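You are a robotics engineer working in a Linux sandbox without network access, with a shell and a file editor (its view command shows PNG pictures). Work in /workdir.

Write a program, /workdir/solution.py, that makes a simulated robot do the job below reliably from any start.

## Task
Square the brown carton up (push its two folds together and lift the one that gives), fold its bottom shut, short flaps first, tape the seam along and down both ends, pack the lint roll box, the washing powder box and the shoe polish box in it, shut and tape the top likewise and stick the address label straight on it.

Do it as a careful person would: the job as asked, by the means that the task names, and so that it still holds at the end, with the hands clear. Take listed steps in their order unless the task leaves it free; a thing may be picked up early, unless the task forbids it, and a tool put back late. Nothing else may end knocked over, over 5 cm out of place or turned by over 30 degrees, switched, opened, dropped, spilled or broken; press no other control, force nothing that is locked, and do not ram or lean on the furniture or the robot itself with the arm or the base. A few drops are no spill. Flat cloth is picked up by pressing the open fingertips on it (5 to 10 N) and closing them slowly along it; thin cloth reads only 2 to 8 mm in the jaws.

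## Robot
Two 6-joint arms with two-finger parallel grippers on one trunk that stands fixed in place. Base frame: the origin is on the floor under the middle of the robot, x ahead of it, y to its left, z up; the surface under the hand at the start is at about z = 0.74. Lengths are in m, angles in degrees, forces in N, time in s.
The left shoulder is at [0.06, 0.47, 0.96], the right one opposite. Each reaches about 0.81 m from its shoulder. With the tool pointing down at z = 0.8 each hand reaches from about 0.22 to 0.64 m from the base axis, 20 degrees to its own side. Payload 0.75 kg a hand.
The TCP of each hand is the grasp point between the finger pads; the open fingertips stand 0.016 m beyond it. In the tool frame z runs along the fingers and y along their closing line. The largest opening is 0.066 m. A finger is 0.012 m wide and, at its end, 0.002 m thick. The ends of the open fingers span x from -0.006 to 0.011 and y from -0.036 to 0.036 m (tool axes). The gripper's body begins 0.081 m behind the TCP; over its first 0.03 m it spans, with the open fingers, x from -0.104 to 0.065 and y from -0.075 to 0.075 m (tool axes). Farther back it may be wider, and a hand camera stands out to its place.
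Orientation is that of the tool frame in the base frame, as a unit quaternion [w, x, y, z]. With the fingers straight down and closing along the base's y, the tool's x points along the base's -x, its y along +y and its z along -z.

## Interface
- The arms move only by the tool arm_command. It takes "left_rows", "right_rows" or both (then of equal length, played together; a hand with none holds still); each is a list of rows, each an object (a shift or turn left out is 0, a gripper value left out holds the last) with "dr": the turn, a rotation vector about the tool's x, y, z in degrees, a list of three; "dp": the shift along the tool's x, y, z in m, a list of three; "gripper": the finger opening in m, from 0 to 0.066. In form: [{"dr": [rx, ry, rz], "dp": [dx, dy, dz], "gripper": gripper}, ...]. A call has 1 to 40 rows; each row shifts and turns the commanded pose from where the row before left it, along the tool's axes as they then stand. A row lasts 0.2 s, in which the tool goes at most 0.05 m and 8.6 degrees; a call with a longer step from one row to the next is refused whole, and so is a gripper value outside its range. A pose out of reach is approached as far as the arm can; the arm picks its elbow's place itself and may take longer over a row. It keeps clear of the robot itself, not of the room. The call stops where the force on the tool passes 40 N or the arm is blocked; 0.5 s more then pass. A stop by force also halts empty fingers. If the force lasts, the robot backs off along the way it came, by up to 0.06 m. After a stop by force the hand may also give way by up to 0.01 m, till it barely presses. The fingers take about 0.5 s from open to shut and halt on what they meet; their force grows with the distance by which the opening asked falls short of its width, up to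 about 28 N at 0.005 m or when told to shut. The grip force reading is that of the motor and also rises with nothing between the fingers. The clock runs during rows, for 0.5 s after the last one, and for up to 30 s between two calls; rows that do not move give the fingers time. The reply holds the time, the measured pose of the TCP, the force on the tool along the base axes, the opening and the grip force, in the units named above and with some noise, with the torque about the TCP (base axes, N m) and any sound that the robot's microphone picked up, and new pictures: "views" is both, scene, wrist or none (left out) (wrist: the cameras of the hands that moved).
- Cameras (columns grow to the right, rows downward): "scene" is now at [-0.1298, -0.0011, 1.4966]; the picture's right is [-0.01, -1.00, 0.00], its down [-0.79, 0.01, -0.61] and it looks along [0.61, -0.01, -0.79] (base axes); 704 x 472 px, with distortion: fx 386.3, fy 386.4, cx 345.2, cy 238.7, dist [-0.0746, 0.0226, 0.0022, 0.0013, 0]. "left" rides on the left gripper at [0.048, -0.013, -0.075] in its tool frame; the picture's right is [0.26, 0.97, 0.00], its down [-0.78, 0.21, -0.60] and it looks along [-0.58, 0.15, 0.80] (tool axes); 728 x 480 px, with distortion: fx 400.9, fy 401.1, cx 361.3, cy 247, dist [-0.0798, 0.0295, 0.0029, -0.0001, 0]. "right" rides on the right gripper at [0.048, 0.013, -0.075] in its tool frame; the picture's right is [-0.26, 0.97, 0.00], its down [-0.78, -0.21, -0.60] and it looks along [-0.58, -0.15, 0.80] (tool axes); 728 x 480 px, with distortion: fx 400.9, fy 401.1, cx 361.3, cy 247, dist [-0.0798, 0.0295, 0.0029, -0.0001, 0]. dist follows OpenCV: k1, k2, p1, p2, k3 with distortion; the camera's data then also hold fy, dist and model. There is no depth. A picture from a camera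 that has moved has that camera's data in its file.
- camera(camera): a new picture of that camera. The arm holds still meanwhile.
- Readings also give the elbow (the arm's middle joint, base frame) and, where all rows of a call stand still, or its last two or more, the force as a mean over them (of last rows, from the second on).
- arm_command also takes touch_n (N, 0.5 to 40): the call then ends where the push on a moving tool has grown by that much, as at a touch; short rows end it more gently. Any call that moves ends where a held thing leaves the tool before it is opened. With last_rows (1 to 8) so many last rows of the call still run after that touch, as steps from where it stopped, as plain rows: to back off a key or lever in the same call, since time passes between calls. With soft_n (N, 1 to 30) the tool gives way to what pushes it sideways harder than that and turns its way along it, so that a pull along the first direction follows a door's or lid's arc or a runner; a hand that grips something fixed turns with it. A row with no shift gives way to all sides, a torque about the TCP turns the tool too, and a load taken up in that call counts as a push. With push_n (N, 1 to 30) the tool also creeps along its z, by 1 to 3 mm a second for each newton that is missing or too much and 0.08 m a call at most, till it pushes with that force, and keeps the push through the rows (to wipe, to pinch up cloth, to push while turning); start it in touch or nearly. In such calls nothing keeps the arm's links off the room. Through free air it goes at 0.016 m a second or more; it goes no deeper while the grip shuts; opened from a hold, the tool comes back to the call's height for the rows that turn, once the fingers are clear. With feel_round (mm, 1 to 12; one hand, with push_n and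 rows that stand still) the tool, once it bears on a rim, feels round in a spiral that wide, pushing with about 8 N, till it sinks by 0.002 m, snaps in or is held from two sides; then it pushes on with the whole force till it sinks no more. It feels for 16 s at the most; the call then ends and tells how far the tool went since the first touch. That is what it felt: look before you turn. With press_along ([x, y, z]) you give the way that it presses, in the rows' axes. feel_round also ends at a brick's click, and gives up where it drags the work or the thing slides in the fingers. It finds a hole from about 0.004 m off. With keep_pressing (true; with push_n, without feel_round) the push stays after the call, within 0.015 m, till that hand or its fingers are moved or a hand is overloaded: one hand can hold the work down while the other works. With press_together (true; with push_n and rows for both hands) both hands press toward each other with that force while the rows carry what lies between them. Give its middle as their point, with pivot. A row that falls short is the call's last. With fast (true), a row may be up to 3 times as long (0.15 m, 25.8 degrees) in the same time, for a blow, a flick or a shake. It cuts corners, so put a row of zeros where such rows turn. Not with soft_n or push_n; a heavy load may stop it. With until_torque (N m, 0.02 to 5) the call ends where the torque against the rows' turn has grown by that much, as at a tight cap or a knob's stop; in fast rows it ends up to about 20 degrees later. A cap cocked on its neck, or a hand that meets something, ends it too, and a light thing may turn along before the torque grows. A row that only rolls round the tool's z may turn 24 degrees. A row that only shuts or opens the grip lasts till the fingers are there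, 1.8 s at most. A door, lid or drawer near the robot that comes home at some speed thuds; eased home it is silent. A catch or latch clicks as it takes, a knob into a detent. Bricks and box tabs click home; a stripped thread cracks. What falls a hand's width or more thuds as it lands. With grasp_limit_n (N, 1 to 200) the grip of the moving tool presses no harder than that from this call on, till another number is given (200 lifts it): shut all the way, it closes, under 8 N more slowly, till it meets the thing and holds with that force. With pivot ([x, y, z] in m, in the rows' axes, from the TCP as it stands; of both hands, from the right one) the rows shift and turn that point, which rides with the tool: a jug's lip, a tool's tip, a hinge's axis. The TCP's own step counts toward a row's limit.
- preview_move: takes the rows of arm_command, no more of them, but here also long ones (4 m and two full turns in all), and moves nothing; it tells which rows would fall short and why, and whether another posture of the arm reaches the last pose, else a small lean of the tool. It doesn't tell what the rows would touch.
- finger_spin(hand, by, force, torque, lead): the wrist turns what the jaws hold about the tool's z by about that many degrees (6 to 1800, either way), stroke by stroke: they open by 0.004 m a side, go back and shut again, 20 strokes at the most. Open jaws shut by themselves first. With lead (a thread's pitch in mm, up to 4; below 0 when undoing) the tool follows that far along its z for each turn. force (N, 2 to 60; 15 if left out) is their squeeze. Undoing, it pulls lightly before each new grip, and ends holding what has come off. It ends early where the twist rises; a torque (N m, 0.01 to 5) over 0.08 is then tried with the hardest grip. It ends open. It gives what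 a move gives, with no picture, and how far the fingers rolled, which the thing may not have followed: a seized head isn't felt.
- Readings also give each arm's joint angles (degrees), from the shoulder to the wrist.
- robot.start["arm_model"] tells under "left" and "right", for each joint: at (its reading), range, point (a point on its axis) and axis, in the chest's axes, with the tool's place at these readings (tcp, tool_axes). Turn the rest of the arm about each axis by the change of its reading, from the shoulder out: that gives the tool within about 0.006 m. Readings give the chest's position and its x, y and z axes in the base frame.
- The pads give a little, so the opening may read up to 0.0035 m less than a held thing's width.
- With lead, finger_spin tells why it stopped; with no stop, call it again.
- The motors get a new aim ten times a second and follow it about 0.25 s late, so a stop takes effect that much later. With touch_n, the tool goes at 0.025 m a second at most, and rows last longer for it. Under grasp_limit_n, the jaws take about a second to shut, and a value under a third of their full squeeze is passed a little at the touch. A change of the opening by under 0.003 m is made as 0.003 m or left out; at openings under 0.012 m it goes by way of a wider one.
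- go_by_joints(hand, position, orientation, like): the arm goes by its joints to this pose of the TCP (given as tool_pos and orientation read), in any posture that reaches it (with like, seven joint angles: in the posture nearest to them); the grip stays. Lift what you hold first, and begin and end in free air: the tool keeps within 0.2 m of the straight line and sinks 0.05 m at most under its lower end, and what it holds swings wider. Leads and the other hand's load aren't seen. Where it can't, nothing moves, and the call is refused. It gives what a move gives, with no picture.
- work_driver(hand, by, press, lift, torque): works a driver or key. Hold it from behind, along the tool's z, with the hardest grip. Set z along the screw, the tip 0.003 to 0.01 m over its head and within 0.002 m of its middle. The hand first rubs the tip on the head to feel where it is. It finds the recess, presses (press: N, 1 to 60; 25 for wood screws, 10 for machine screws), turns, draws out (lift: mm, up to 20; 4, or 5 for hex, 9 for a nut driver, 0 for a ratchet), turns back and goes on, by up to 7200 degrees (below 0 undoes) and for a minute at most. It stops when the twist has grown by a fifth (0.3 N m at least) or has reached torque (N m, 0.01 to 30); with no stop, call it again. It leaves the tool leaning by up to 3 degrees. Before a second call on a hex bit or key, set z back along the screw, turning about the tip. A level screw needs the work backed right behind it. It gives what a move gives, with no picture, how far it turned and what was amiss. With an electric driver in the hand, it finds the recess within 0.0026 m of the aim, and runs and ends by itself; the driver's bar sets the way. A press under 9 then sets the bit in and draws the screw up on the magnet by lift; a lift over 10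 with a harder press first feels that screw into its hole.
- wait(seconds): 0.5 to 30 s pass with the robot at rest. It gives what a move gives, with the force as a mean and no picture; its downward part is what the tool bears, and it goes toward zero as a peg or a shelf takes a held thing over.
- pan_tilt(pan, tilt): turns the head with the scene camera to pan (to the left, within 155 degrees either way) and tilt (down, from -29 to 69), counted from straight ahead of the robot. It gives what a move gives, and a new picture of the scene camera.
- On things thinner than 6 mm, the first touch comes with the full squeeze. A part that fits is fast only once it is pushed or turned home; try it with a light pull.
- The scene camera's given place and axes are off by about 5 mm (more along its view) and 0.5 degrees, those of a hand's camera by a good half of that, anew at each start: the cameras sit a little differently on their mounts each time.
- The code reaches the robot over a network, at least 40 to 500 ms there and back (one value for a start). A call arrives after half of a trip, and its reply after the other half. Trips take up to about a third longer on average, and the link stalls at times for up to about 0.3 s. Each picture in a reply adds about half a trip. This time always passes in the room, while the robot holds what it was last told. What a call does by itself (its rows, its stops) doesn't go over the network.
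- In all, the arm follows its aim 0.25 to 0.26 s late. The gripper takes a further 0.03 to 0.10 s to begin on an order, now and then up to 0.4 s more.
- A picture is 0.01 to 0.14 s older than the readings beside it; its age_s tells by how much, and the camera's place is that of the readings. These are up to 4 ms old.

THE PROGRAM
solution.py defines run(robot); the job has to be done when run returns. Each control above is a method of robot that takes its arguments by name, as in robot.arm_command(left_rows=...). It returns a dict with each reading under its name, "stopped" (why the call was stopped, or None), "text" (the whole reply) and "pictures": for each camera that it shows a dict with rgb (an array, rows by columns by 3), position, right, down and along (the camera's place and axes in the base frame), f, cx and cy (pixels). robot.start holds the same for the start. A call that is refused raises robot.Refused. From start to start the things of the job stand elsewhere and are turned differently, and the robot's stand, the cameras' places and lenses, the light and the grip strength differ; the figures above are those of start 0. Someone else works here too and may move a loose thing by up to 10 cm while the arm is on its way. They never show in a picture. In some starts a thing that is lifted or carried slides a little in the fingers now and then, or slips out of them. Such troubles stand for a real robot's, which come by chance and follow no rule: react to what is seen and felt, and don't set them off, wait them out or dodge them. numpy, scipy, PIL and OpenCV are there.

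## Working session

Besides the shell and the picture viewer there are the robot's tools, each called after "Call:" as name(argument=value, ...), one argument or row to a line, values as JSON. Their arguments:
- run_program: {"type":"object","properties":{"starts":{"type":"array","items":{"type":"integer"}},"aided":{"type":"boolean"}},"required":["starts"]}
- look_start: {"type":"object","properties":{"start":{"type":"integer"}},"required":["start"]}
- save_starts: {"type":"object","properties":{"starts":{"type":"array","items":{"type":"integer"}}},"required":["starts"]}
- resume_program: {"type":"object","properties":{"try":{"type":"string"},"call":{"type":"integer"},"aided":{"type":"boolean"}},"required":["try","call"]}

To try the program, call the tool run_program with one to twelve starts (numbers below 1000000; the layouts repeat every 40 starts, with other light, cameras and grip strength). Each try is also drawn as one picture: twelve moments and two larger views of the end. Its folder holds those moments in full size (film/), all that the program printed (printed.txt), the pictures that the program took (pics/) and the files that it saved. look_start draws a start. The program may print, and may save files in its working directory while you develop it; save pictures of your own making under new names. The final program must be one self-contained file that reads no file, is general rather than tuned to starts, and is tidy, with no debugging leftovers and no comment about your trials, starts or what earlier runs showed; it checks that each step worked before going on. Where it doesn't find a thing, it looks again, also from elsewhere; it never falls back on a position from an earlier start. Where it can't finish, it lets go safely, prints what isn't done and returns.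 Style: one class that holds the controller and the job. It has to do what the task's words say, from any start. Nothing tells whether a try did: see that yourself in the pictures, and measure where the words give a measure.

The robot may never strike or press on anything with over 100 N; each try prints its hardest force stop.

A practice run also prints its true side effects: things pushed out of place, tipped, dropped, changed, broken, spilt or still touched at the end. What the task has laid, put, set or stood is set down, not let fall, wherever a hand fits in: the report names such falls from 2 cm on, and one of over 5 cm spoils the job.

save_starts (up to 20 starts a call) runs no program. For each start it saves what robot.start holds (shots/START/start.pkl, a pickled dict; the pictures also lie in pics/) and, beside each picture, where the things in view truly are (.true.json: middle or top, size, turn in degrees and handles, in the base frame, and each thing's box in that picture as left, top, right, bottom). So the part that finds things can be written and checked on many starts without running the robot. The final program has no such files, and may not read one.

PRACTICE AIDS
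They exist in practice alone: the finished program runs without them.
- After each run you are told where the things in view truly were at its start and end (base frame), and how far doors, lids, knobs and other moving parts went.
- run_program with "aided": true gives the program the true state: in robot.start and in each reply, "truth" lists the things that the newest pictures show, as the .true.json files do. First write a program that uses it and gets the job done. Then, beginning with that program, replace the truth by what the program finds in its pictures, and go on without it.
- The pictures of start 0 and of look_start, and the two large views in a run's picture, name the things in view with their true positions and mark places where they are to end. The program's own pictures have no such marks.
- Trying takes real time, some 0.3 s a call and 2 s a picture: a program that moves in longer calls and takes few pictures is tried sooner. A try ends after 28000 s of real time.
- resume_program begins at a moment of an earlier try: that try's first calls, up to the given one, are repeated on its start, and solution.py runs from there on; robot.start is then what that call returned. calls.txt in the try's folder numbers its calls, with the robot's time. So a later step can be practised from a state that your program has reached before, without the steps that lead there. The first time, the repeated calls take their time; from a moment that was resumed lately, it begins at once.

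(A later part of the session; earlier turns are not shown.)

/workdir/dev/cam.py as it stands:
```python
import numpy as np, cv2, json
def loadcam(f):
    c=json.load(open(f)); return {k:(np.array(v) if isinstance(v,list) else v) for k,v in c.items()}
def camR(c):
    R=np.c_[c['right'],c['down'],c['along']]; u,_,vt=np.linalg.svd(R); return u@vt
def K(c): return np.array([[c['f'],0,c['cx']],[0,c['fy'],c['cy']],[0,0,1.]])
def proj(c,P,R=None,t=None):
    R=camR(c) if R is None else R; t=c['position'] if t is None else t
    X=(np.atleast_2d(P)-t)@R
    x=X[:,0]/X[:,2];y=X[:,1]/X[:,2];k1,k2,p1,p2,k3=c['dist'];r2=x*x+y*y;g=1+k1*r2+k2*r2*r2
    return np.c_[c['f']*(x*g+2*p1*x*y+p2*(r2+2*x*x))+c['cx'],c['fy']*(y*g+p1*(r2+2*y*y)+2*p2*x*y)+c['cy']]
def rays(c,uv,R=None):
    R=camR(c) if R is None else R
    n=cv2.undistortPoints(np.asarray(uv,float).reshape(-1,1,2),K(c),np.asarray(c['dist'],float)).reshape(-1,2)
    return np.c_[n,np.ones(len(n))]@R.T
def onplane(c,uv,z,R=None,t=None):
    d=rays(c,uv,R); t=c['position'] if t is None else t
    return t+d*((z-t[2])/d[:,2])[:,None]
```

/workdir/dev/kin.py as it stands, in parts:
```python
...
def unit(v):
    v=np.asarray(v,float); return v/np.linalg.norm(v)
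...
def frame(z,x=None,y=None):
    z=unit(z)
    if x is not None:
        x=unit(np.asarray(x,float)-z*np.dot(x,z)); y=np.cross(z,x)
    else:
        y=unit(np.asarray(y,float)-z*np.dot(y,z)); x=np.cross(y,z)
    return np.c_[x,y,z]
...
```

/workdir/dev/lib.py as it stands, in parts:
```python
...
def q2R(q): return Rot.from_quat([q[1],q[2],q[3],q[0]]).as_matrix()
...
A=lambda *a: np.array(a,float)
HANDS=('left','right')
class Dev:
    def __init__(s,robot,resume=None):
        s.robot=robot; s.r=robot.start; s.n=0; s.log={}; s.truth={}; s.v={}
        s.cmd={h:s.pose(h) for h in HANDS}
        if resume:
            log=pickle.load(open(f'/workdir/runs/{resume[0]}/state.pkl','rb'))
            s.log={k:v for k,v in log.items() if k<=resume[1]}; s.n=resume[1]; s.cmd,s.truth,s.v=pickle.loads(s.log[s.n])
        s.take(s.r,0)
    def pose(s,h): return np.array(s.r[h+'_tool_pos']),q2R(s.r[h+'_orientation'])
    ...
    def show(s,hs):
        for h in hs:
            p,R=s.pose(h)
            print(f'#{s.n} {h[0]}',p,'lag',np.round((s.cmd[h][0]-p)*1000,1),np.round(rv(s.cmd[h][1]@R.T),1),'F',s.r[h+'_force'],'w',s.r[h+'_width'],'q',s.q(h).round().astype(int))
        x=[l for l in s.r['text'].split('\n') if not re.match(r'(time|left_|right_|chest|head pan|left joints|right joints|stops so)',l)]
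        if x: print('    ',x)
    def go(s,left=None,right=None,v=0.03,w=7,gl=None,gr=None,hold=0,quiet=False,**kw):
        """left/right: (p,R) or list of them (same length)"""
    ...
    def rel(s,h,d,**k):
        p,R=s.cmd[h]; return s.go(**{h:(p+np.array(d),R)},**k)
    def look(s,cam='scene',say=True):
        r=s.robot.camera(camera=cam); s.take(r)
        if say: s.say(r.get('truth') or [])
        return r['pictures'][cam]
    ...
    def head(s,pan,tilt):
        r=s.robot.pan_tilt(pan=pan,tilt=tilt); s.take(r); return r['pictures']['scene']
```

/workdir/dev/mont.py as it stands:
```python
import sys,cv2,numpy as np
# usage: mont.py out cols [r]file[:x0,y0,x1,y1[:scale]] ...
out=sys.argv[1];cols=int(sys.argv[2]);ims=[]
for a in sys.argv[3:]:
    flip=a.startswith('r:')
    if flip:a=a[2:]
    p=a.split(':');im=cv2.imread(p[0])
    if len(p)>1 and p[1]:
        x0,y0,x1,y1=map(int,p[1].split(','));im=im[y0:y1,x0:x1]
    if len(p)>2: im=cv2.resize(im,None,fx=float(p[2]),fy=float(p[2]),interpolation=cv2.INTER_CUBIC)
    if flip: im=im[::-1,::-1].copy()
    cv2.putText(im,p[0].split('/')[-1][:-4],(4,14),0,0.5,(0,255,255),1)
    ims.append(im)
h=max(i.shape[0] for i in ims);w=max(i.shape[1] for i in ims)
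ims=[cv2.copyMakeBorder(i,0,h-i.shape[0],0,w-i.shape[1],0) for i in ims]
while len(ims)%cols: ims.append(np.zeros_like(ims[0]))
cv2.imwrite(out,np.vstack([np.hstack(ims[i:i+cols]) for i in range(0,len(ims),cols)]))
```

Call:
run_program(
  starts=[0],
  aided=true,
)

```text
start 0: the program ran to its end; ended at 38 s after 32 calls; force stops 0; side effects: none; picture: runs/007_start0/film.png
truly, at the start (base frame, m): brown carton middle [0.405, 0.005, 0.742], turned -90.0 degrees; lint roll box middle [0.595, 0.079, 0.763], turned 138.0 degrees; brown carton inside top [0.36, 0.005, 0.818], turned -90.0 degrees; washing powder box middle [0.629, -0.098, 0.76], turned 10.0 degrees; shoe polish box middle [0.6, -0.205, 0.758], turned -177.0 degrees; address label middle [0.55, 0.22, 0.815], turned -90.0 degrees; brown carton back bottom flap middle [0.316, -0.145, 0.751], turned to 0.0 degrees (shut 90.0, open 0.0); brown carton back wall middle [0.405, -0.145, 0.751], turned to 178.0 degrees (shut 90.0, open 0.0); brown carton left bottom flap middle [0.32, 0.04, 0.748], turned to 0.0 degrees (shut 90.0, open 0.0); brown carton front bottom flap middle [0.316, 0.005, 0.742], turned to 0.0 degrees (shut 90.0, open 0.0); brown carton back top flap middle [0.494, -0.145, 0.751], turned to 0.0 degrees (shut 90.0, open 0.0); brown carton left wall middle [0.405, 0.04, 0.748], turned to 2.0 degrees (shut 90.0, open 0.0); brown carton left top flap middle [0.49, 0.04, 0.748], turned to 0.0 degrees (shut 90.0, open 0.0); brown carton front top flap middle [0.494, 0.005, 0.742], turned to 0.0 degrees (shut 90.0, open 0.0); label feeder middle [0.576, 0.22, 0.777], turned -90.0 degrees; red tape gun middle [0.444, -0.403, 0.769], turned 5.0 degrees
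truly, at the end (base frame, m): brown carton middle [0.405, 0.005, 0.742], turned -90.0 degrees; lint roll box middle [0.595, 0.079, 0.763], turned 138.0 degrees; brown carton inside top [0.36, 0.005, 0.818], turned -90.0 degrees; washing powder box middle [0.629, -0.098, 0.76], turned 10.0 degrees; shoe polish box middle [0.6, -0.205, 0.758], turned -177.0 degrees; address label middle [0.55, 0.22, 0.815], turned -90.0 degrees; brown carton left wall middle [0.405, 0.04, 0.748], turned to 2.0 degrees (shut 90.0, open 0.0); brown carton left bottom flap middle [0.32, 0.04, 0.748], turned to 0.0 degrees (shut 90.0, open 0.0); brown carton left top flap middle [0.49, 0.04, 0.748], turned to 0.0 degrees (shut 90.0, open 0.0); brown carton front bottom flap middle [0.316, 0.005, 0.742], turned to 0.0 degrees (shut 90.0, open 0.0); brown carton front top flap middle [0.494, 0.005, 0.742], turned to 0.0 degrees (shut 90.0, open 0.0); label feeder middle [0.576, 0.22, 0.777], turned -90.0 degrees; brown carton back wall middle [0.405, -0.145, 0.751], turned to 178.0 degrees (shut 90.0, open 0.0); brown carton back top flap middle [0.494, -0.145, 0.751], turned to 0.0 degrees (shut 90.0, open 0.0); brown carton back bottom flap middle [0.316, -0.145, 0.751], turned to 0.0 degrees (shut 90.0, open 0.0); red tape gun middle [0.444, -0.403, 0.769], turned 5.0 degrees
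truly, parts that move: brown carton back bottom flap turns from 90 (shut) to 0 (open) degrees: 0 at the start, 0 to 0 on the way, 0 at the end; brown carton back wall turns from 90 (shut) to 0 (open) degrees: 178 at the start, 178 to 178 on the way, 178 at the end; brown carton left bottom flap turns from 90 (shut) to 0 (open) degrees: 0 at the start, 0 to 0 on the way, 0 at the end; brown carton front bottom flap turns from 90 (shut) to 0 (open) degrees: 0 at the start, 0 to 0 on the way, 0 at the end; brown carton back top flap turns from 90 (shut) to 0 (open) degrees: 0 at the start, 0 to 0 on the way, 0 at the end; brown carton left wall turns from 90 (shut) to 0 (open) degrees: 2 at the start, 2 to 2 on the way, 2 at the end; brown carton left top flap turns from 90 (shut) to 0 (open) degrees: 0 at the start, 0 to 0 on the way, 0 at the end; brown carton front top flap turns from 90 (shut) to 0 (open) degrees: 0 at the start, 0 to 0 on the way, 0 at the end
.742] y-90.0 t0 fB=0 inside:[0.36, 0.005, 0.818] y-90.0 tNone lB=0 lT=0 lw=2 rB=-0 rT=-0 rw=2
#15 r [ 0.4039 -0.2418  0.8083] lag [1.1 2.1 5.8] [-0.3 -0.5  0.2] F [-0.2, -0.8, -4.1] w 0.04 q [ 22  23 115  39  39 -98]
#16 T KB=0 KT=0 Kw=178 brown carton:[0.405, 0.005, 0.742] y-90.0 t0 fB=0 inside:[0.36, 0.005, 0.818] y-90.0 tNone lB=0 lT=0 lw=2 rB=-0 rT=-0 rw=2
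#17 r [ 0.4041 -0.2332  0.8327] lag [0.9 2.5 6. ] [-0.3 -0.5  0.2] F [0.0, -0.1, -3.3] w 0.04 q [ 24  20 113  36  42 -92]
#18 T KB=0 KT=0 Kw=178 brown carton:[0.405, 0.005, 0.742] y-90.0 t0 fB=0 inside:[0.36, 0.005, 0.818] y-90.0 tNone lB=0 lT=0 lw=2 rB=-0 rT=-0 rw=2
#19 r [ 0.4042 -0.213   0.8654] lag [0.8 3.3 6.3] [-0.2 -0.5  0.2] F [-0.2, 0.5, -3.8] w 0.04 q [ 26  18 110  32  46 -84]
#20 T KT=0 Kw=178 brown carton:[0.405, 0.005, 0.742] y-90.0 t0 fB=0 fT=0 inside:[0.36, 0.005, 0.818] y-90.0 tNone lB=0 lT=0 lw=2 rB=-0 rT=-0 rw=2
#21 r [ 0.4038 -0.1848  0.8914] lag [1.2 4.  6.8] [ 0.  -0.5  0.1] F [0.1, 0.1, -3.0] w 0.04 q [ 30  17 105  29  49 -77]
#22 T KT=0 Kw=178 brown carton:[0.405, 0.005, 0.742] y-90.0 t0 fB=0 fT=0 inside:[0.36, 0.005, 0.818] y-90.0 tNone lB=0 lT=0 lw=2 rB=-0 rT=-0 rw=2
#23 r [ 0.4056 -0.1506  0.9195] lag [-0.6  4.5 -3.2] [-0.8  0.7  0.2] F [-4.8, -3.2, -1.1] w 0.04 q [ 34  17  99  26  52 -70]
#24 T KB=0 KT=0 Kw=178 brown carton:[0.405, 0.005, 0.742] y-90.0 t0 fB=0 fT=0 inside:[0.36, 0.005, 0.818] y-90.0 tNone lB=0 lT=0 lw=2 rT=-0 rw=2
#25 r [ 0.4047 -0.111   0.9289] lag [ 0.3  3.2 -4.2] [-0.7  0.6  0.2] F [-4.3, -4.2, -0.6] w 0.04 q [ 38  20  92  24  54 -64]
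#26 T KB=0 KT=0 Kw=178 brown carton:[0.405, 0.005, 0.742] y-90.0 t0 fB=0 fT=0 inside:[0.36, 0.005, 0.818] y-90.0 tNone lB=0 lT=0 lw=2 rw=2
#27 r [ 0.4057 -0.085   0.9289] lag [-0.7  3.3 -4.2] [-0.5  0.6  0.2] F [-5.2, -4.1, -0.9] w 0.04 q [ 41  23  87  23  54 -60]
#28 T KB=0 KT=0 Kw=178 brown carton:[0.405, 0.005, 0.742] y-90.0 t0 fB=0 fT=0 inside:[0.36, 0.005, 0.818] y-90.0 tNone lB=0 lT=0 lw=2 rw=2
#29 r [ 0.4056 -0.1419  0.9202] lag [-0.6  0.2  4.5] [ 0.1 -0.1 -0.1] F [5.9, 3.7, -0.7] w 0.04 q [ 35  18  96  25  54 -68]
#30 T KB=0 KT=0 Kw=178 brown carton:[0.405, 0.005, 0.742] y-90.0 t0 fB=0 fT=0 inside:[0.36, 0.005, 0.818] y-90.0 tNone lB=0 lT=0 lw=2 rT=-0 rw=2
#31 r [ 0.4071 -0.2019  0.9719] lag [-2.1  0.2  2.8] [-0.5  0.1  0.1] F [6.1, 3.0, -0.4] w 0.04 q [ 28   9  99  26  62 -72]
#32 T KT=0 Kw=178 brown carton:[0.405, 0.005, 0.742] y-90.0 t0 fB=0 fT=0 inside:[0.36, 0.005, 0.818] y-90.0 tNone lB=0 lT=0 lw=2 rT=-0 rw=2
```

```bash
cd /workdir; R=$(ls -d runs/* | tail -1); cat $R/printed.txt; P=$R/pics; python3 dev/mont.py tmp/m.png 3 $(ls $P/*_scene.png | tail -12 | sed 's/$/:180,100,560,340:1.5/')
```

```text
#2 l [0.4032 0.1457 0.9138] lag [ 1.8 -1.5 -0.7] [ 0.1 -0.2 -0.2] F [-4.1, 2.5, 0.3] w 0.04 q [ 32  17 104  42  48 -84]
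#2 r [ 0.4057 -0.2799  0.9187] lag [-0.7 -1.9 -4.2] [-0.6  0.6  0. ] F [0.6, 0.3, 1.9] w 0.04 q [ 17   8 112  30  56 -90]
#3 l [0.407  0.1424 0.7841] lag [-2.   1.8 -6. ] [0.3 0.3 0. ] F [0.1, -0.2, 2.1] w 0.04 q [  32   33  107   60   35 -108]
#3 r [ 0.407  -0.2794  0.7844] lag [-2.  -2.4 -4.9] [-0.8  0.5 -0.1] F [1.8, 0.6, 2.2] w 0.04 q [  17   25  118   44   37 -110]
#4 l [0.4047 0.1435 0.7585] lag [0.3 0.7 0. ] [ 0.3 -0.1  0. ] F [-2.0, 0.9, 4.4] w 0.0398 q [  32   37  107   64   33 -113]
     ["stopped in row 10 (left hand): the force on the tool changed by as much as was asked; the commanded pose now lies on the row's line, as far along as the tool got"]
#5 l [0.4043 0.1436 0.7587] lag [0.7 0.6 2.8] [ 0.2 -0.1  0. ] F [2.8, -2.4, -0.4] w 0.0403 q [  32   37  107   64   33 -113]
#6 r [ 0.407  -0.2793  0.7723] lag [-2.  -2.5  0. ] [-0.9  0.6 -0.2] F [0.5, -0.1, -2.2] w 0.04 q [  17   27  118   46   35 -112]
     ["stopped in row 6 (right hand): the force on the tool changed by as much as was asked; the commanded pose now lies on the row's line, as far along as the tool got"]
#7 r [ 0.4059 -0.2795  0.7721] lag [-0.9 -2.3  3.2] [-0.7  0.1 -0.1] F [1.0, 0.4, -4.4] w 0.04 q [  17   27  118   46   36 -111]
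#8 l [0.4028 0.1295 0.7614] lag [ 2.2 -1.3  0.1] [ 0.3 -0.4  0. ] F [-3.7, 2.6, 2.8] w 0.04 q [  33   37  105   63   33 -110]
#9 r [ 0.4048 -0.2467  0.7784] lag [ 0.2 -0.1 -3.1] [-0.9  0.2  0.1] F [-1.6, -1.9, 1.3] w 0.04 q [  22   27  116   45   35 -106]
#10 T KB=0 KT=0 Kw=178 brown carton:[0.405, 0.005, 0.742] y-90.0 t0 fB=0 inside:[0.36, 0.005, 0.818] y-90.0 tNone lB=0 lT=0 lw=2 rB=-0 rT=-0 rw=2
#11 r [ 0.4029 -0.2462  0.7808] lag [2.1 1.8 5. ] [-0.3 -0.5  0.2] F [-1.3, 0.5, -3.7] w 0.04 q [  22   27  116   43   36 -103]
#12 T KB=0 KT=0 Kw=178 brown carton:[0.405, 0.005, 0.742] y-90.0 t0 fB=0 inside:[0.36, 0.005, 0.818] y-90.0 tNone lB=0 lT=0 lw=2 rB=-0 rT=-0 rw=2
#13 r [ 0.4041 -0.2452  0.791 ] lag [0.9 1.9 5.2] [-0.2 -0.5  0.2] F [-0.5, -0.3, -3.8] w 0.04 q [  22   26  115   42   37 -101]
#14 T KB=0 KT=0 Kw=178 brown carton:[0.405, 0.005, 0.742] y-90.0 t0 fB=0 inside:[0.36, 0.005, 0.818] y-90.0 tNone lB=0 lT=0 lw=2 rB=-0 rT=-0 rw=2
#15 r [ 0.4039 -0.2418  0.8083] lag [1.1 2.1 5.8] [-0.3 -0.5  0.2] F [-0.2, -0.8, -4.1] w 0.04 q [ 22  23 115  39  39 -98]
#16 T KB=0 KT=0 Kw=178 brown carton:[0.405, 0.005, 0.742] y-90.0 t0 fB=0 inside:[0.36, 0.005, 0.818] y-90.0 tNone lB=0 lT=0 lw=2 rB=-0 rT=-0 rw=2
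#17 r [ 0.4041 -0.2332  0.8327] lag [0.9 2.5 6. ] [-0.3 -0.5  0.2] F [0.0, -0.1, -3.3] w 0.04 q [ 24  20 113  36  42 -92]
#18 T KB=0 KT=0 Kw=178 brown carton:[0.405, 0.005, 0.742] y-90.0 t0 fB=0 inside:[0.36, 0.005, 0.818] y-90.0 tNone lB=0 lT=0 lw=2 rB=-0 rT=-0 rw=2
#19 r [ 0.4042 -0.213   0.8654] lag [0.8 3.3 6.3] [-0.2 -0.5  0.2] F [-0.2, 0.5, -3.8] w 0.04 q [ 26  18 110  32  46 -84]
#20 T KT=0 Kw=178 brown carton:[0.405, 0.005, 0.742] y-90.0 t0 fB=0 fT=0 inside:[0.36, 0.005, 0.818] y-90.0 tNone lB=0 lT=0 lw=2 rB=-0 rT=-0 rw=2
#21 r [ 0.4038 -0.1848  0.8914] lag [1.2 4.  6.8] [ 0.  -0.5  0.1] F [0.1, 0.1, -3.0] w 0.04 q [ 30  17 105  29  49 -77]
#22 T KT=0 Kw=178 brown carton:[0.405, 0.005, 0.742] y-90.0 t0 fB=0 fT=0 inside:[0.36, 0.005, 0.818] y-90.0 tNone lB=0 lT=0 lw=2 rB=-0 rT=-0 rw=2
#23 r [ 0.4056 -0.1506  0.9195] lag [-0.6  4.5 -3.2] [-0.8  0.7  0.2] F [-4.8, -3.2, -1.1] w 0.04 q [ 34  17  99  26  52 -70]
#24 T KB=0 KT=0 Kw=178 brown carton:[0.405, 0.005, 0.742] y-90.0 t0 fB=0 fT=0 inside:[0.36, 0.005, 0.818] y-90.0 tNone lB=0 lT=0 lw=2 rT=-0 rw=2
#25 r [ 0.4047 -0.111   0.9289] lag [ 0.3  3.2 -4.2] [-0.7  0.6  0.2] F [-4.3, -4.2, -0.6] w 0.04 q [ 38  20  92  24  54 -64]
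#26 T KB=0 KT=0 Kw=178 brown carton:[0.405, 0.005, 0.742] y-90.0 t0 fB=0 fT=0 inside:[0.36, 0.005, 0.818] y-90.0 tNone lB=0 lT=0 lw=2 rw=2
#27 r [ 0.4057 -0.085   0.9289] lag [-0.7  3.3 -4.2] [-0.5  0.6  0.2] F [-5.2, -4.1, -0.9] w 0.04 q [ 41  23  87  23  54 -60]
#28 T KB=0 KT=0 Kw=178 brown carton:[0.405, 0.005, 0.742] y-90.0 t0 fB=0 fT=0 inside:[0.36, 0.005, 0.818] y-90.0 tNone lB=0 lT=0 lw=2 rw=2
#29 r [ 0.4056 -0.1419  0.9202] lag [-0.6  0.2  4.5] [ 0.1 -0.1 -0.1] F [5.9, 3.7, -0.7] w 0.04 q [ 35  18  96  25  54 -68]
#30 T KB=0 KT=0 Kw=178 brown carton:[0.405, 0.005, 0.742] y-90.0 t0 fB=0 fT=0 inside:[0.36, 0.005, 0.818] y-90.0 tNone lB=0 lT=0 lw=2 rT=-0 rw=2
#31 r [ 0.4071 -0.2019  0.9719] lag [-2.1  0.2  2.8] [-0.5  0.1  0.1] F [6.1, 3.0, -0.4] w 0.04 q [ 28   9  99  26  62 -72]
#32 T KT=0 Kw=178 brown carton:[0.405, 0.005, 0.742] y-90.0 t0 fB=0 fT=0 inside:[0.36, 0.005, 0.818] y-90.0 tNone lB=0 lT=0 lw=2 rT=-0 rw=2
```

View /workdir/tmp/m.png

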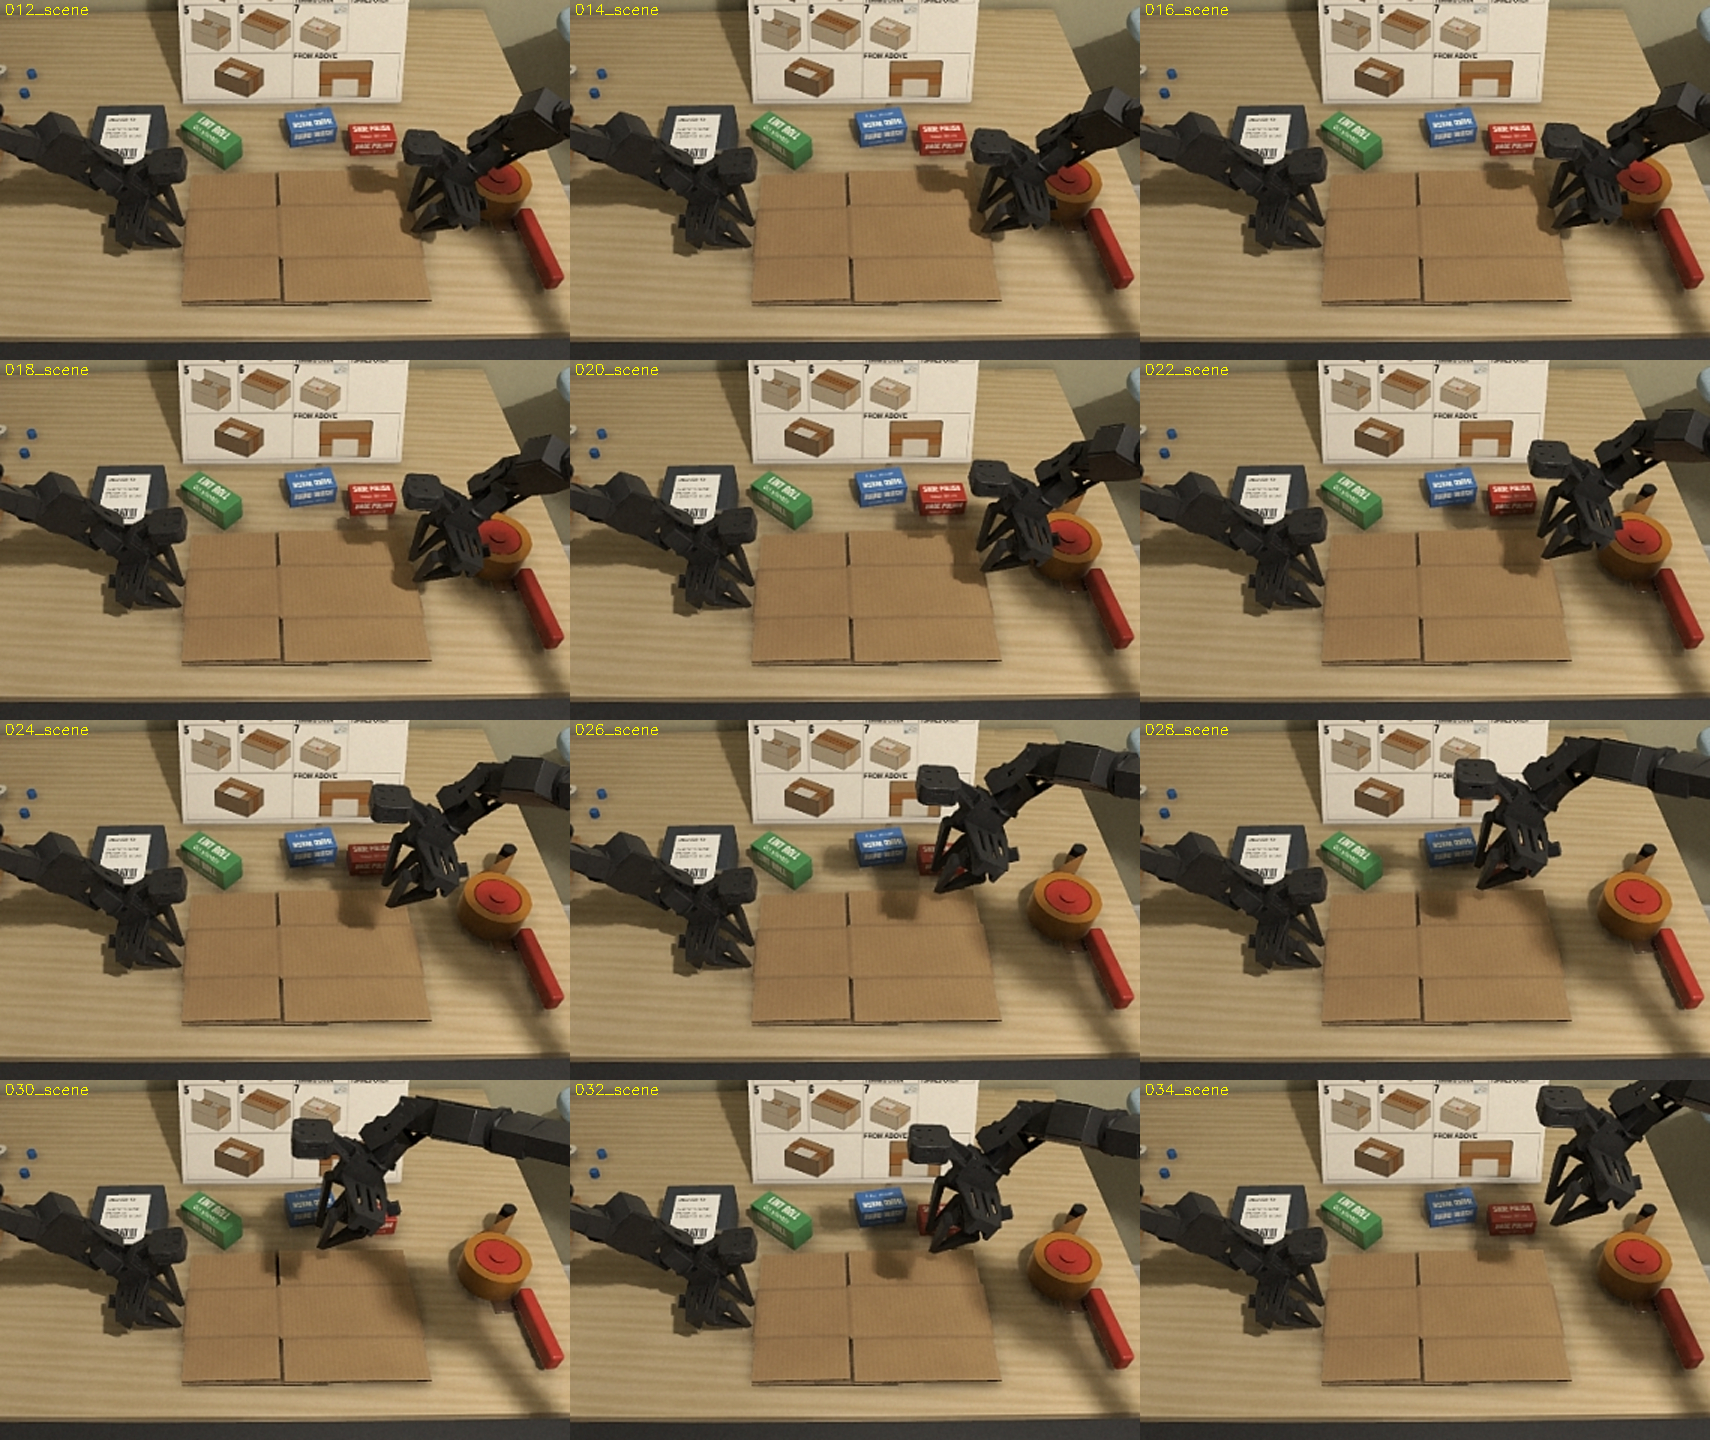

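```bash
cd /workdir && python3 - <<'EOF'
s=open('dev/lib.py').read()
s=s.replace("class Dev:","""_log=[]
def print(*a):
    if not _log: _log.append(open('log.txt','w'))
    _log[0].write(' '.join(str(x) for x in a)+'\\n'); _log[0].flush()
class Dev:""")
s=s.replace("if x: print('    ',x)","if x: print('    ',[re.sub(r'; the commanded.*|: the force on the tool changed.*','',l) for l in x])")
s+='''    def touch(s,h,d,n=6,v=0.003):
        d=np.array(d,float); goal=s.cmd[h][0]+d; u=unit(d); last=None
        for i in range(6):
            p,R=s.cmd[h]
            if (goal-p)@u<0.0005 or s.go(**{h:(goal,R)},v=v,touch_n=n): return False
            now=s.pose(h)[0]@u
            if last is not None and now-last<0.0015: return True
            last=now
'''
open('dev/lib.py','w').write(s)
EOF
cat > dev/show.sh <<'EOF'
#!/bin/bash
# show.sh n cols crop scale : log + montage of last n scene pictures
cd /workdir; R=$(ls -dt runs/* | head -1); echo $R; cat $R/log.txt | tail -${5:-60}
python3 dev/mont.py tmp/m.png ${2:-3} $(ls $R/pics/*_scene.png | grep -v /000_ | tail -${1:-6} | sed "s/\$/:${3:-180,80,560,340}:${4:-1.3}/")
EOF
chmod +x dev/show.sh
cat > solution.py <<'EOF'
import sys; sys.path.insert(0,'/workdir/dev')
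from lib import *
def run(robot):
    d=Dev(robot)
    d.head(0,52)
    x=0.405; T=0.74
    def RR(t): return frame(A(0,np.sin(np.radians(t)),-np.cos(np.radians(t))),y=A(-1,0,0))
    def RL(t): return frame(A(0,-np.sin(np.radians(t)),-np.cos(np.radians(t))),y=A(1,0,0))
    tip=A(0.0,0,0.016)
    def at(p,R): return (np.array(p)-R@tip,R)
    d.go(left=at([x,0.135,0.90],RL(35)),right=at([x,-0.275,0.90],RR(25)),gl=0.04,gr=0.04,quiet=True)
    d.go(left=at([x,0.135,0.765],RL(35)),right=at([x,-0.275,0.765],RR(25)),quiet=True)
    for h in HANDS:
        d.touch(h,[0,0,-0.035])
        d.rel(h,[0,0,0.003],v=0.003)
    d.rel('left',[0,-0.016,0],v=0.004)
    d.touch('right',[0,0.035,0],n=8); d.look()
    p0,R0=d.cmd['right']
    for a in (4,8,15,25,40,55,70,85,95):
        p=p0+A(0,0.15*(1-np.cos(np.radians(a)))+0.002,0.15*np.sin(np.radians(a)))
        d.go(right=(p,R0),v=0.006)
        d.look()
    d.rel('right',[0,-0.06,0.0],v=0.01); d.look()
    d.rel('right',[0,-0.06,0.05],v=0.01); d.look()
EOF
```

```text
(no output)
```

Call:
run_program(
  starts=[0],
  aided=true,
)

```text
start 0: the program ran to its end; ended at 43 s after 35 calls; force stops 0; side effects: post carton left is still touched; picture: runs/008_start0/film.png
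truly, at the start (base frame, m): brown carton middle [0.405, 0.005, 0.742], turned -90.0 degrees; lint roll box middle [0.595, 0.079, 0.763], turned 138.0 degrees; brown carton inside top [0.36, 0.005, 0.818], turned -90.0 degrees; washing powder box middle [0.629, -0.098, 0.76], turned 10.0 degrees; shoe polish box middle [0.6, -0.205, 0.758], turned -177.0 degrees; address label middle [0.55, 0.22, 0.815], turned -90.0 degrees; brown carton back bottom flap middle [0.316, -0.145, 0.751], turned to 0.0 degrees (shut 90.0, open 0.0); brown carton back wall middle [0.405, -0.145, 0.751], turned to 178.0 degrees (shut 90.0, open 0.0); brown carton left bottom flap middle [0.32, 0.04, 0.748], turned to 0.0 degrees (shut 90.0, open 0.0); brown carton front bottom flap middle [0.316, 0.005, 0.742], turned to 0.0 degrees (shut 90.0, open 0.0); brown carton back top flap middle [0.494, -0.145, 0.751], turned to 0.0 degrees (shut 90.0, open 0.0); brown carton left wall middle [0.405, 0.04, 0.748], turned to 2.0 degrees (shut 90.0, open 0.0); brown carton left top flap middle [0.49, 0.04, 0.748], turned to 0.0 degrees (shut 90.0, open 0.0); brown carton front top flap middle [0.494, 0.005, 0.742], turned to 0.0 degrees (shut 90.0, open 0.0); label feeder middle [0.576, 0.22, 0.777], turned -90.0 degrees; red tape gun middle [0.444, -0.403, 0.769], turned 5.0 degrees
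truly, at the end (base frame, m): brown carton middle [0.404, 0.013, 0.742], turned -93.0 degrees; lint roll box middle [0.595, 0.079, 0.763], turned 138.0 degrees; brown carton inside top [0.36, 0.016, 0.818], turned -93.0 degrees; washing powder box middle [0.629, -0.098, 0.76], turned 10.0 degrees; shoe polish box middle [0.6, -0.205, 0.758], turned -177.0 degrees; address label middle [0.55, 0.22, 0.815], turned -90.0 degrees; brown carton left wall middle [0.406, 0.048, 0.748], turned to 2.0 degrees (shut 90.0, open 0.0); brown carton left bottom flap middle [0.321, 0.053, 0.748], turned to 0.0 degrees (shut 90.0, open 0.0); brown carton left top flap middle [0.491, 0.044, 0.748], turned to 0.0 degrees (shut 90.0, open 0.0); brown carton front bottom flap middle [0.316, 0.018, 0.742], turned to 0.0 degrees (shut 90.0, open 0.0); brown carton front top flap middle [0.493, 0.009, 0.742], turned to 0.0 degrees (shut 90.0, open 0.0); label feeder middle [0.576, 0.22, 0.777], turned -90.0 degrees; brown carton back wall middle [0.397, -0.136, 0.751], turned to 178.0 degrees (shut 90.0, open 0.0); brown carton back top flap middle [0.485, -0.141, 0.751], turned to 0.0 degrees (shut 90.0, open 0.0); brown carton back bottom flap middle [0.308, -0.132, 0.751], turned to 0.0 degrees (shut 90.0, open 0.0); red tape gun middle [0.444, -0.403, 0.769], turned 5.0 degrees
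truly, parts that move: brown carton back bottom flap turns from 90 (shut) to 0 (open) degrees: 0 at the start, 0 to 0 on the way, 0 at the end; brown carton back wall turns from 90 (shut) to 0 (open) degrees: 178 at the start, 178 to 178 on the way, 178 at the end; brown carton left bottom flap turns from 90 (shut) to 0 (open) degrees: 0 at the start, 0 to 0 on the way, 0 at the end; brown carton front bottom flap turns from 90 (shut) to 0 (open) degrees: 0 at the start, 0 to 0 on the way, 0 at the end; brown carton back top flap turns from 90 (shut) to 0 (open) degrees: 0 at the start, 0 to 0 on the way, 0 at the end; brown carton left wall turns from 90 (shut) to 0 (open) degrees: 2 at the start, 2 to 2 on the way, 2 at the end; brown carton left top flap turns from 90 (shut) to 0 (open) degrees: 0 at the start, 0 to 0 on the way, 0 at the end; brown carton front top flap turns from 90 (shut) to 0 (open) degrees: 0 at the start, 0 to 0 on the way, 0 at the end
```

```bash
/workdir/dev/show.sh 12 3
```

```text
runs/008_start0
#4 l [0.4044 0.1436 0.7585] lag [0.6 0.6 0. ] [ 0.3 -0.1  0. ] F [-1.7, 0.9, 4.2] w 0.0398 q [  32   37  107   64   33 -113]
     ['stopped in row 10 (left hand)']
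#5 l [0.4044 0.1436 0.7585] lag [0.6 0.6 0. ] [ 0.3 -0.1  0. ] F [-1.8, 1.3, 4.6] w 0.0398 q [  32   37  107   64   33 -113]
     ['stopped in row 4 (left hand)']
#6 l [0.404  0.1437 0.7587] lag [1.  0.5 2.8] [ 0.2 -0.2  0.2] F [1.4, -2.3, 0.1] w 0.0403 q [  32   37  107   64   33 -113]
#7 r [ 0.4061 -0.2794  0.755 ] lag [-1.1 -2.4  0. ] [-1.   0.4 -0.1] F [-2.5, -1.6, 4.8] w 0.0394 q [  17   30  118   49   34 -116]
     ['stopped in row 12 (right hand)']
#8 r [ 0.4061 -0.2794  0.755 ] lag [-1.1 -2.4  0. ] [-1.2  0.3 -0. ] F [-4.2, -1.0, 6.6] w 0.0395 q [  17   30  118   49   34 -116]
     ['stopped in row 4 (right hand)']
#9 r [ 0.406  -0.2793  0.7552] lag [-1.  -2.5  2.8] [-0.8  0.  -0.1] F [-0.8, -0.2, 1.2] w 0.0398 q [  17   30  118   48   34 -115]
#10 l [0.4029 0.129  0.7619] lag [ 2.1 -0.8 -0.4] [ 0.2 -0.4 -0.1] F [-3.2, 3.4, 2.4] w 0.04 q [  33   37  105   63   33 -110]
#11 r [ 0.4094 -0.2591  0.7596] lag [-4.4  0.  -1.6] [-0.7  0.5  0.4] F [0.5, 0.6, -0.3] w 0.04 q [  20   30  116   47   33 -110]
     ['stopped in row 12 (right hand)']
#12 r [ 0.4093 -0.2585  0.7592] lag [-4.3 11.7 -1.2] [-0.4  0.2  0.8] F [-3.0, -5.7, 1.5] w 0.04 q [  20   30  116   47   33 -109]
#13 T KB=0 KT=0 Kw=178 brown carton:[0.404, 0.013, 0.742] y-93.0 t0 fB=0 fT=0 inside:[0.36, 0.016, 0.818] y-93.0 tNone lB=0 lT=0 lw=2
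#14 r [ 0.4058 -0.2582  0.7593] lag [-0.8 13.8  9.2] [ 0.2 -0.7  0.8] F [0.1, -4.3, -3.7] w 0.04 q [  20   30  116   46   34 -107]
#15 T KB=0 KT=0 Kw=178 brown carton:[0.404, 0.013, 0.742] y-93.0 t0 fB=0 fT=0 inside:[0.36, 0.016, 0.818] y-93.0 tNone lB=0 lT=0 lw=2
#16 r [ 0.4015 -0.2473  0.7711] lag [3.5 4.  7.8] [-0.1 -0.8  0.2] F [-1.0, 0.4, -4.0] w 0.04 q [  22   28  116   44   35 -104]
#17 T KB=0 KT=0 Kw=178 brown carton:[0.404, 0.013, 0.742] y-93.0 t0 fB=0 fT=0 inside:[0.36, 0.016, 0.818] y-93.0 tNone lB=0 lT=0 lw=2
#18 r [ 0.4034 -0.2447  0.7888] lag [1.6 5.  8. ] [-0.2 -0.8  0.2] F [-0.8, 0.1, -4.3] w 0.04 q [  22   26  115   42   37 -101]
#19 T KB=0 KT=0 Kw=178 brown carton:[0.404, 0.013, 0.742] y-93.0 t0 fB=0 fT=0 inside:[0.36, 0.016, 0.818] y-93.0 tNone lB=0 lT=0 lw=2
#20 r [ 0.4023 -0.2369  0.8129] lag [2.7 6.2 8.5] [-0.2 -0.9  0.1] F [-0.3, -1.1, -5.1] w 0.04 q [ 23  23 114  38  40 -96]
#21 T KB=0 KT=0 Kw=178 brown carton:[0.404, 0.013, 0.742] y-93.0 t0 fB=0 fT=0 inside:[0.36, 0.016, 0.818] y-93.0 tNone lB=0 lT=0 lw=2
#22 r [ 0.4029 -0.2158  0.8456] lag [2.1 6.1 8.8] [-0.1 -0.8  0.2] F [0.2, -0.5, -3.5] w 0.04 q [ 26  20 111  34  44 -87]
#23 T KB=0 KT=0 Kw=178 brown carton:[0.404, 0.013, 0.742] y-93.0 t0 fB=0 fT=0 inside:[0.36, 0.016, 0.818] y-93.0 tNone lB=0 lT=0 lw=2
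#24 r [ 0.4044 -0.188   0.8718] lag [0.6 7.2 9.1] [ 0.1 -0.8  0.1] F [-0.2, -0.3, -3.3] w 0.04 q [ 30  19 106  30  47 -80]
#25 T KB=0 KT=0 Kw=178 brown carton:[0.404, 0.013, 0.742] y-93.0 t0 fB=0 fT=0 inside:[0.36, 0.016, 0.818] y-93.0 tNone lB=0 lT=0 lw=2
#26 r [ 0.4056 -0.1523  0.8981] lag [-0.6  6.2  0.9] [-0.4  0.2  0.1] F [-3.1, -2.7, -0.8] w 0.04 q [ 34  19 100  28  49 -72]
#27 T KB=0 KT=0 Kw=178 brown carton:[0.404, 0.013, 0.742] y-93.0 t0 fB=0 fT=0 inside:[0.36, 0.016, 0.818] y-93.0 tNone lB=0 lT=0 lw=2
#28 r [ 0.4056 -0.1146  0.9097] lag [-0.6  6.8 -2.3] [-0.5  0.5  0. ] F [-4.5, -3.2, -0.4] w 0.04 q [ 38  22  94  25  51 -66]
#29 T KB=0 KT=0 Kw=178 brown carton:[0.404, 0.013, 0.742] y-93.0 t0 fB=0 fT=0 inside:[0.36, 0.016, 0.818] y-93.0 tNone lB=0 lT=0 lw=2
#30 r [ 0.4063 -0.0883  0.9098] lag [-1.3  6.6 -2.4] [-0.4  0.4  0.1] F [-5.4, -3.1, -0.3] w 0.04 q [ 41  24  89  24  52 -62]
#31 T KB=0 KT=0 Kw=178 brown carton:[0.404, 0.013, 0.742] y-93.0 t0 fB=0 fT=0 inside:[0.36, 0.016, 0.818] y-93.0 tNone lB=0 lT=0 lw=2
#32 r [ 0.4052 -0.1451  0.9011] lag [-0.2  3.4  6.3] [ 0.3 -0.4 -0.2] F [6.2, 4.3, -1.0] w 0.04 q [ 35  20  98  27  51 -70]
#33 T KB=0 KT=0 Kw=178 brown carton:[0.404, 0.013, 0.742] y-93.0 t0 fB=0 fT=0 inside:[0.36, 0.016, 0.818] y-93.0 tNone lB=0 lT=0 lw=2
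#34 r [ 0.4067 -0.2052  0.9534] lag [-1.7  3.5  4. ] [-0.4 -0.3  0.1] F [5.7, 2.9, -0.7] w 0.04 q [ 27  10 101  26  59 -75]
#35 T KB=0 KT=0 Kw=178 brown carton:[0.404, 0.013, 0.742] y-93.0 t0 fB=0 fT=0 inside:[0.36, 0.016, 0.818] y-93.0 tNone lB=0 lT=0 lw=2
```

View /workdir/tmp/m.png

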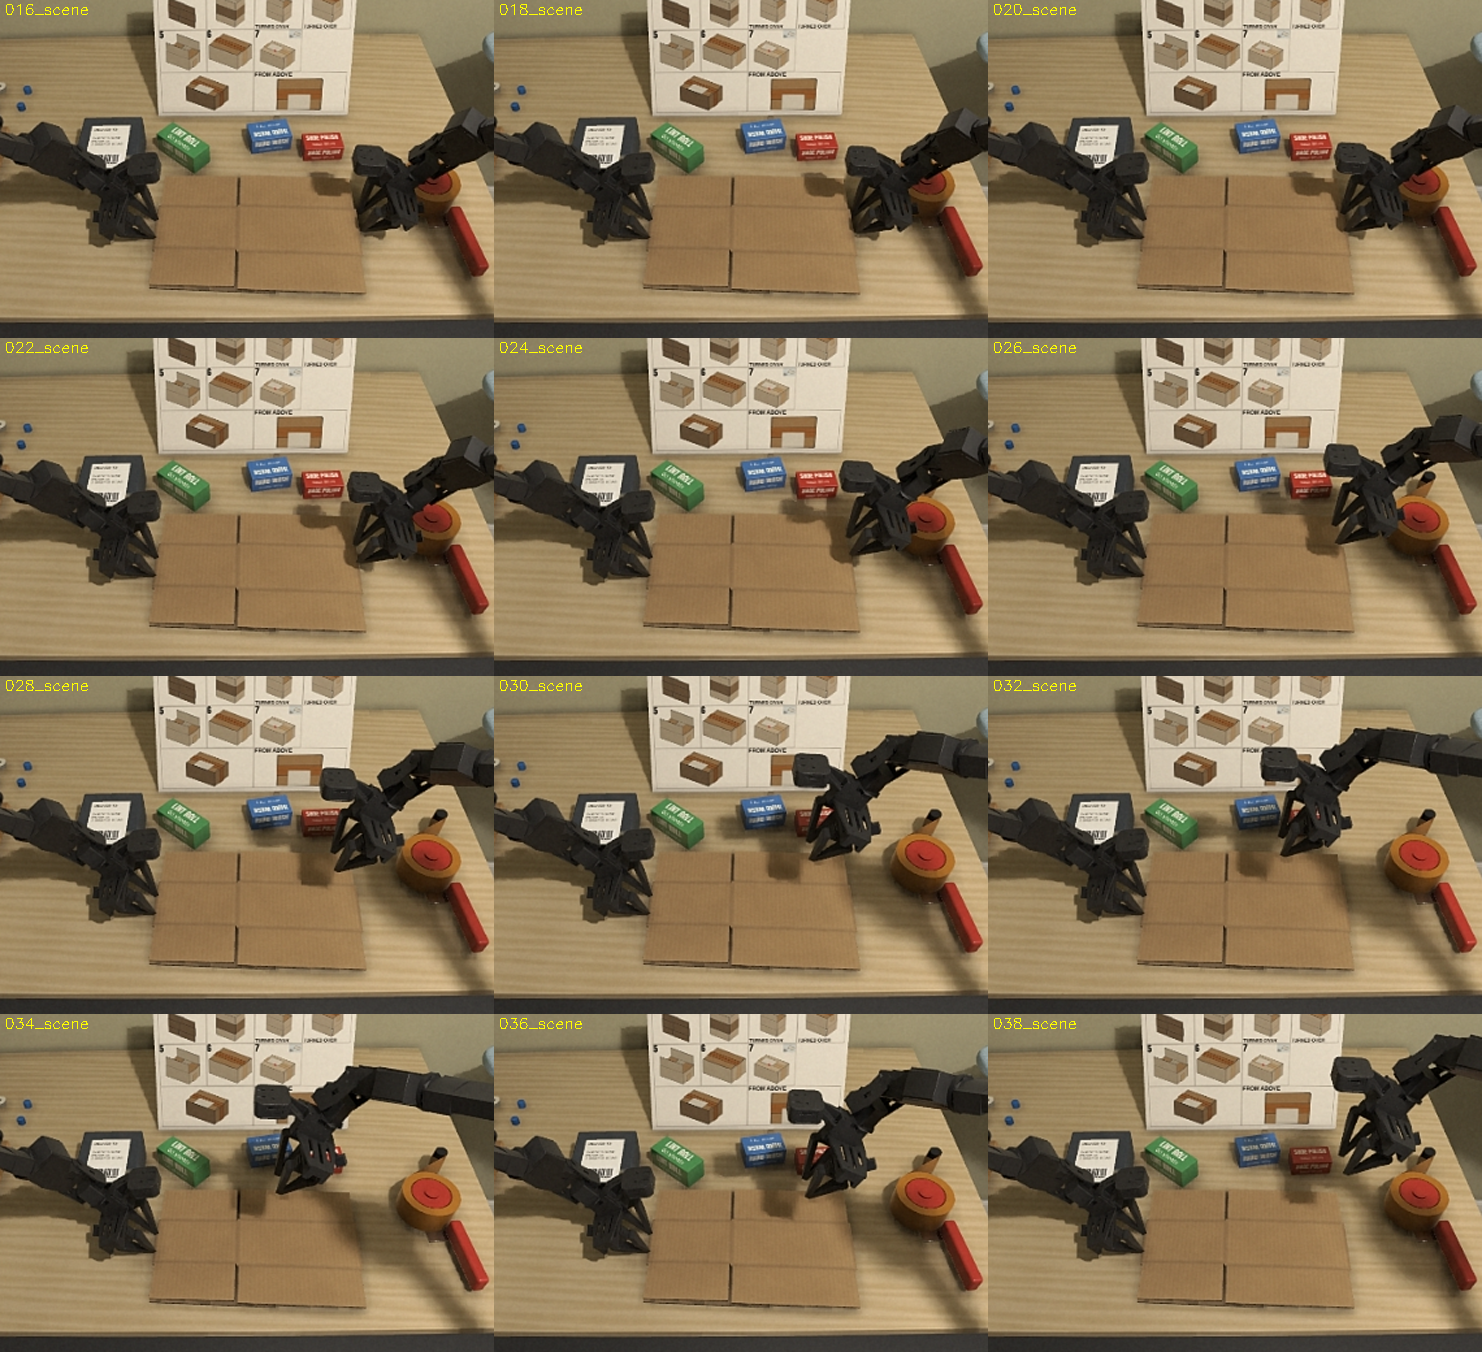

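```bash
cd /workdir && cat > tmp/fing.py <<'EOF'
import sys;sys.path.insert(0,'/workdir/dev')
from lib import *
import builtins; print=builtins.print
c=loadcam('runs/004_start0/pics/006_right.json')
im=cv2.imread('runs/004_start0/pics/006_right.png')
d=pickle.load(open('shots/0/start.pkl','rb'))
for h in HANDS:
    p=d['pictures'][h];R=q2R(d[h+'_orientation']);print(h,R.T@(p['position']-d[h+'_tool_pos']),'\n',R.T@camR(p))
p=d['pictures']['right'];R=q2R(d['right_orientation'])
t=R.T@(p['position']-d['right_tool_pos']);Rc=R.T@camR(p)
g=(255*(im/255.)**0.45).astype(np.uint8)
# rectified view on planes y=+-0.033
out=[]
for y in (0.033,-0.033):
    xs=np.arange(-0.06,0.06,0.0002);zs=np.arange(-0.085,0.03,0.0002)
    XX,ZZ=np.meshgrid(xs,zs);P=np.c_[XX.ravel(),np.full(XX.size,y),ZZ.ravel()]
    uv=proj(p,P,Rc,t).reshape(*XX.shape,2).astype(np.float32)
    uv[(((P-t)@Rc)[:,2]<0.01).reshape(XX.shape)]=-10
    o=cv2.remap(g,uv[...,0],uv[...,1],cv2.INTER_LINEAR)
    for k in range(0,600,50): cv2.line(o,(k,0),(k,575),(0,255,0) if k==300 else (0,90,0),1)
    for k in range(25,575,50): cv2.line(o,(0,k),(600,k),(0,255,0) if k==425 else (0,90,0),1)
    out.append(o)
cv2.imwrite('tmp/m.png',np.hstack(out))
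EOF
python3 tmp/fing.py
```

```text
left [ 0.0481 -0.0117 -0.0754] 
 [[ 0.2562 -0.7758 -0.5767]
 [ 0.9666  0.2062  0.1519]
 [ 0.0011 -0.5964  0.8027]]
right [ 0.0481  0.0133 -0.0748] 
 [[-0.2568 -0.7752 -0.5772]
 [ 0.9665 -0.2054 -0.1542]
 [ 0.0009 -0.5974  0.8019]]
```

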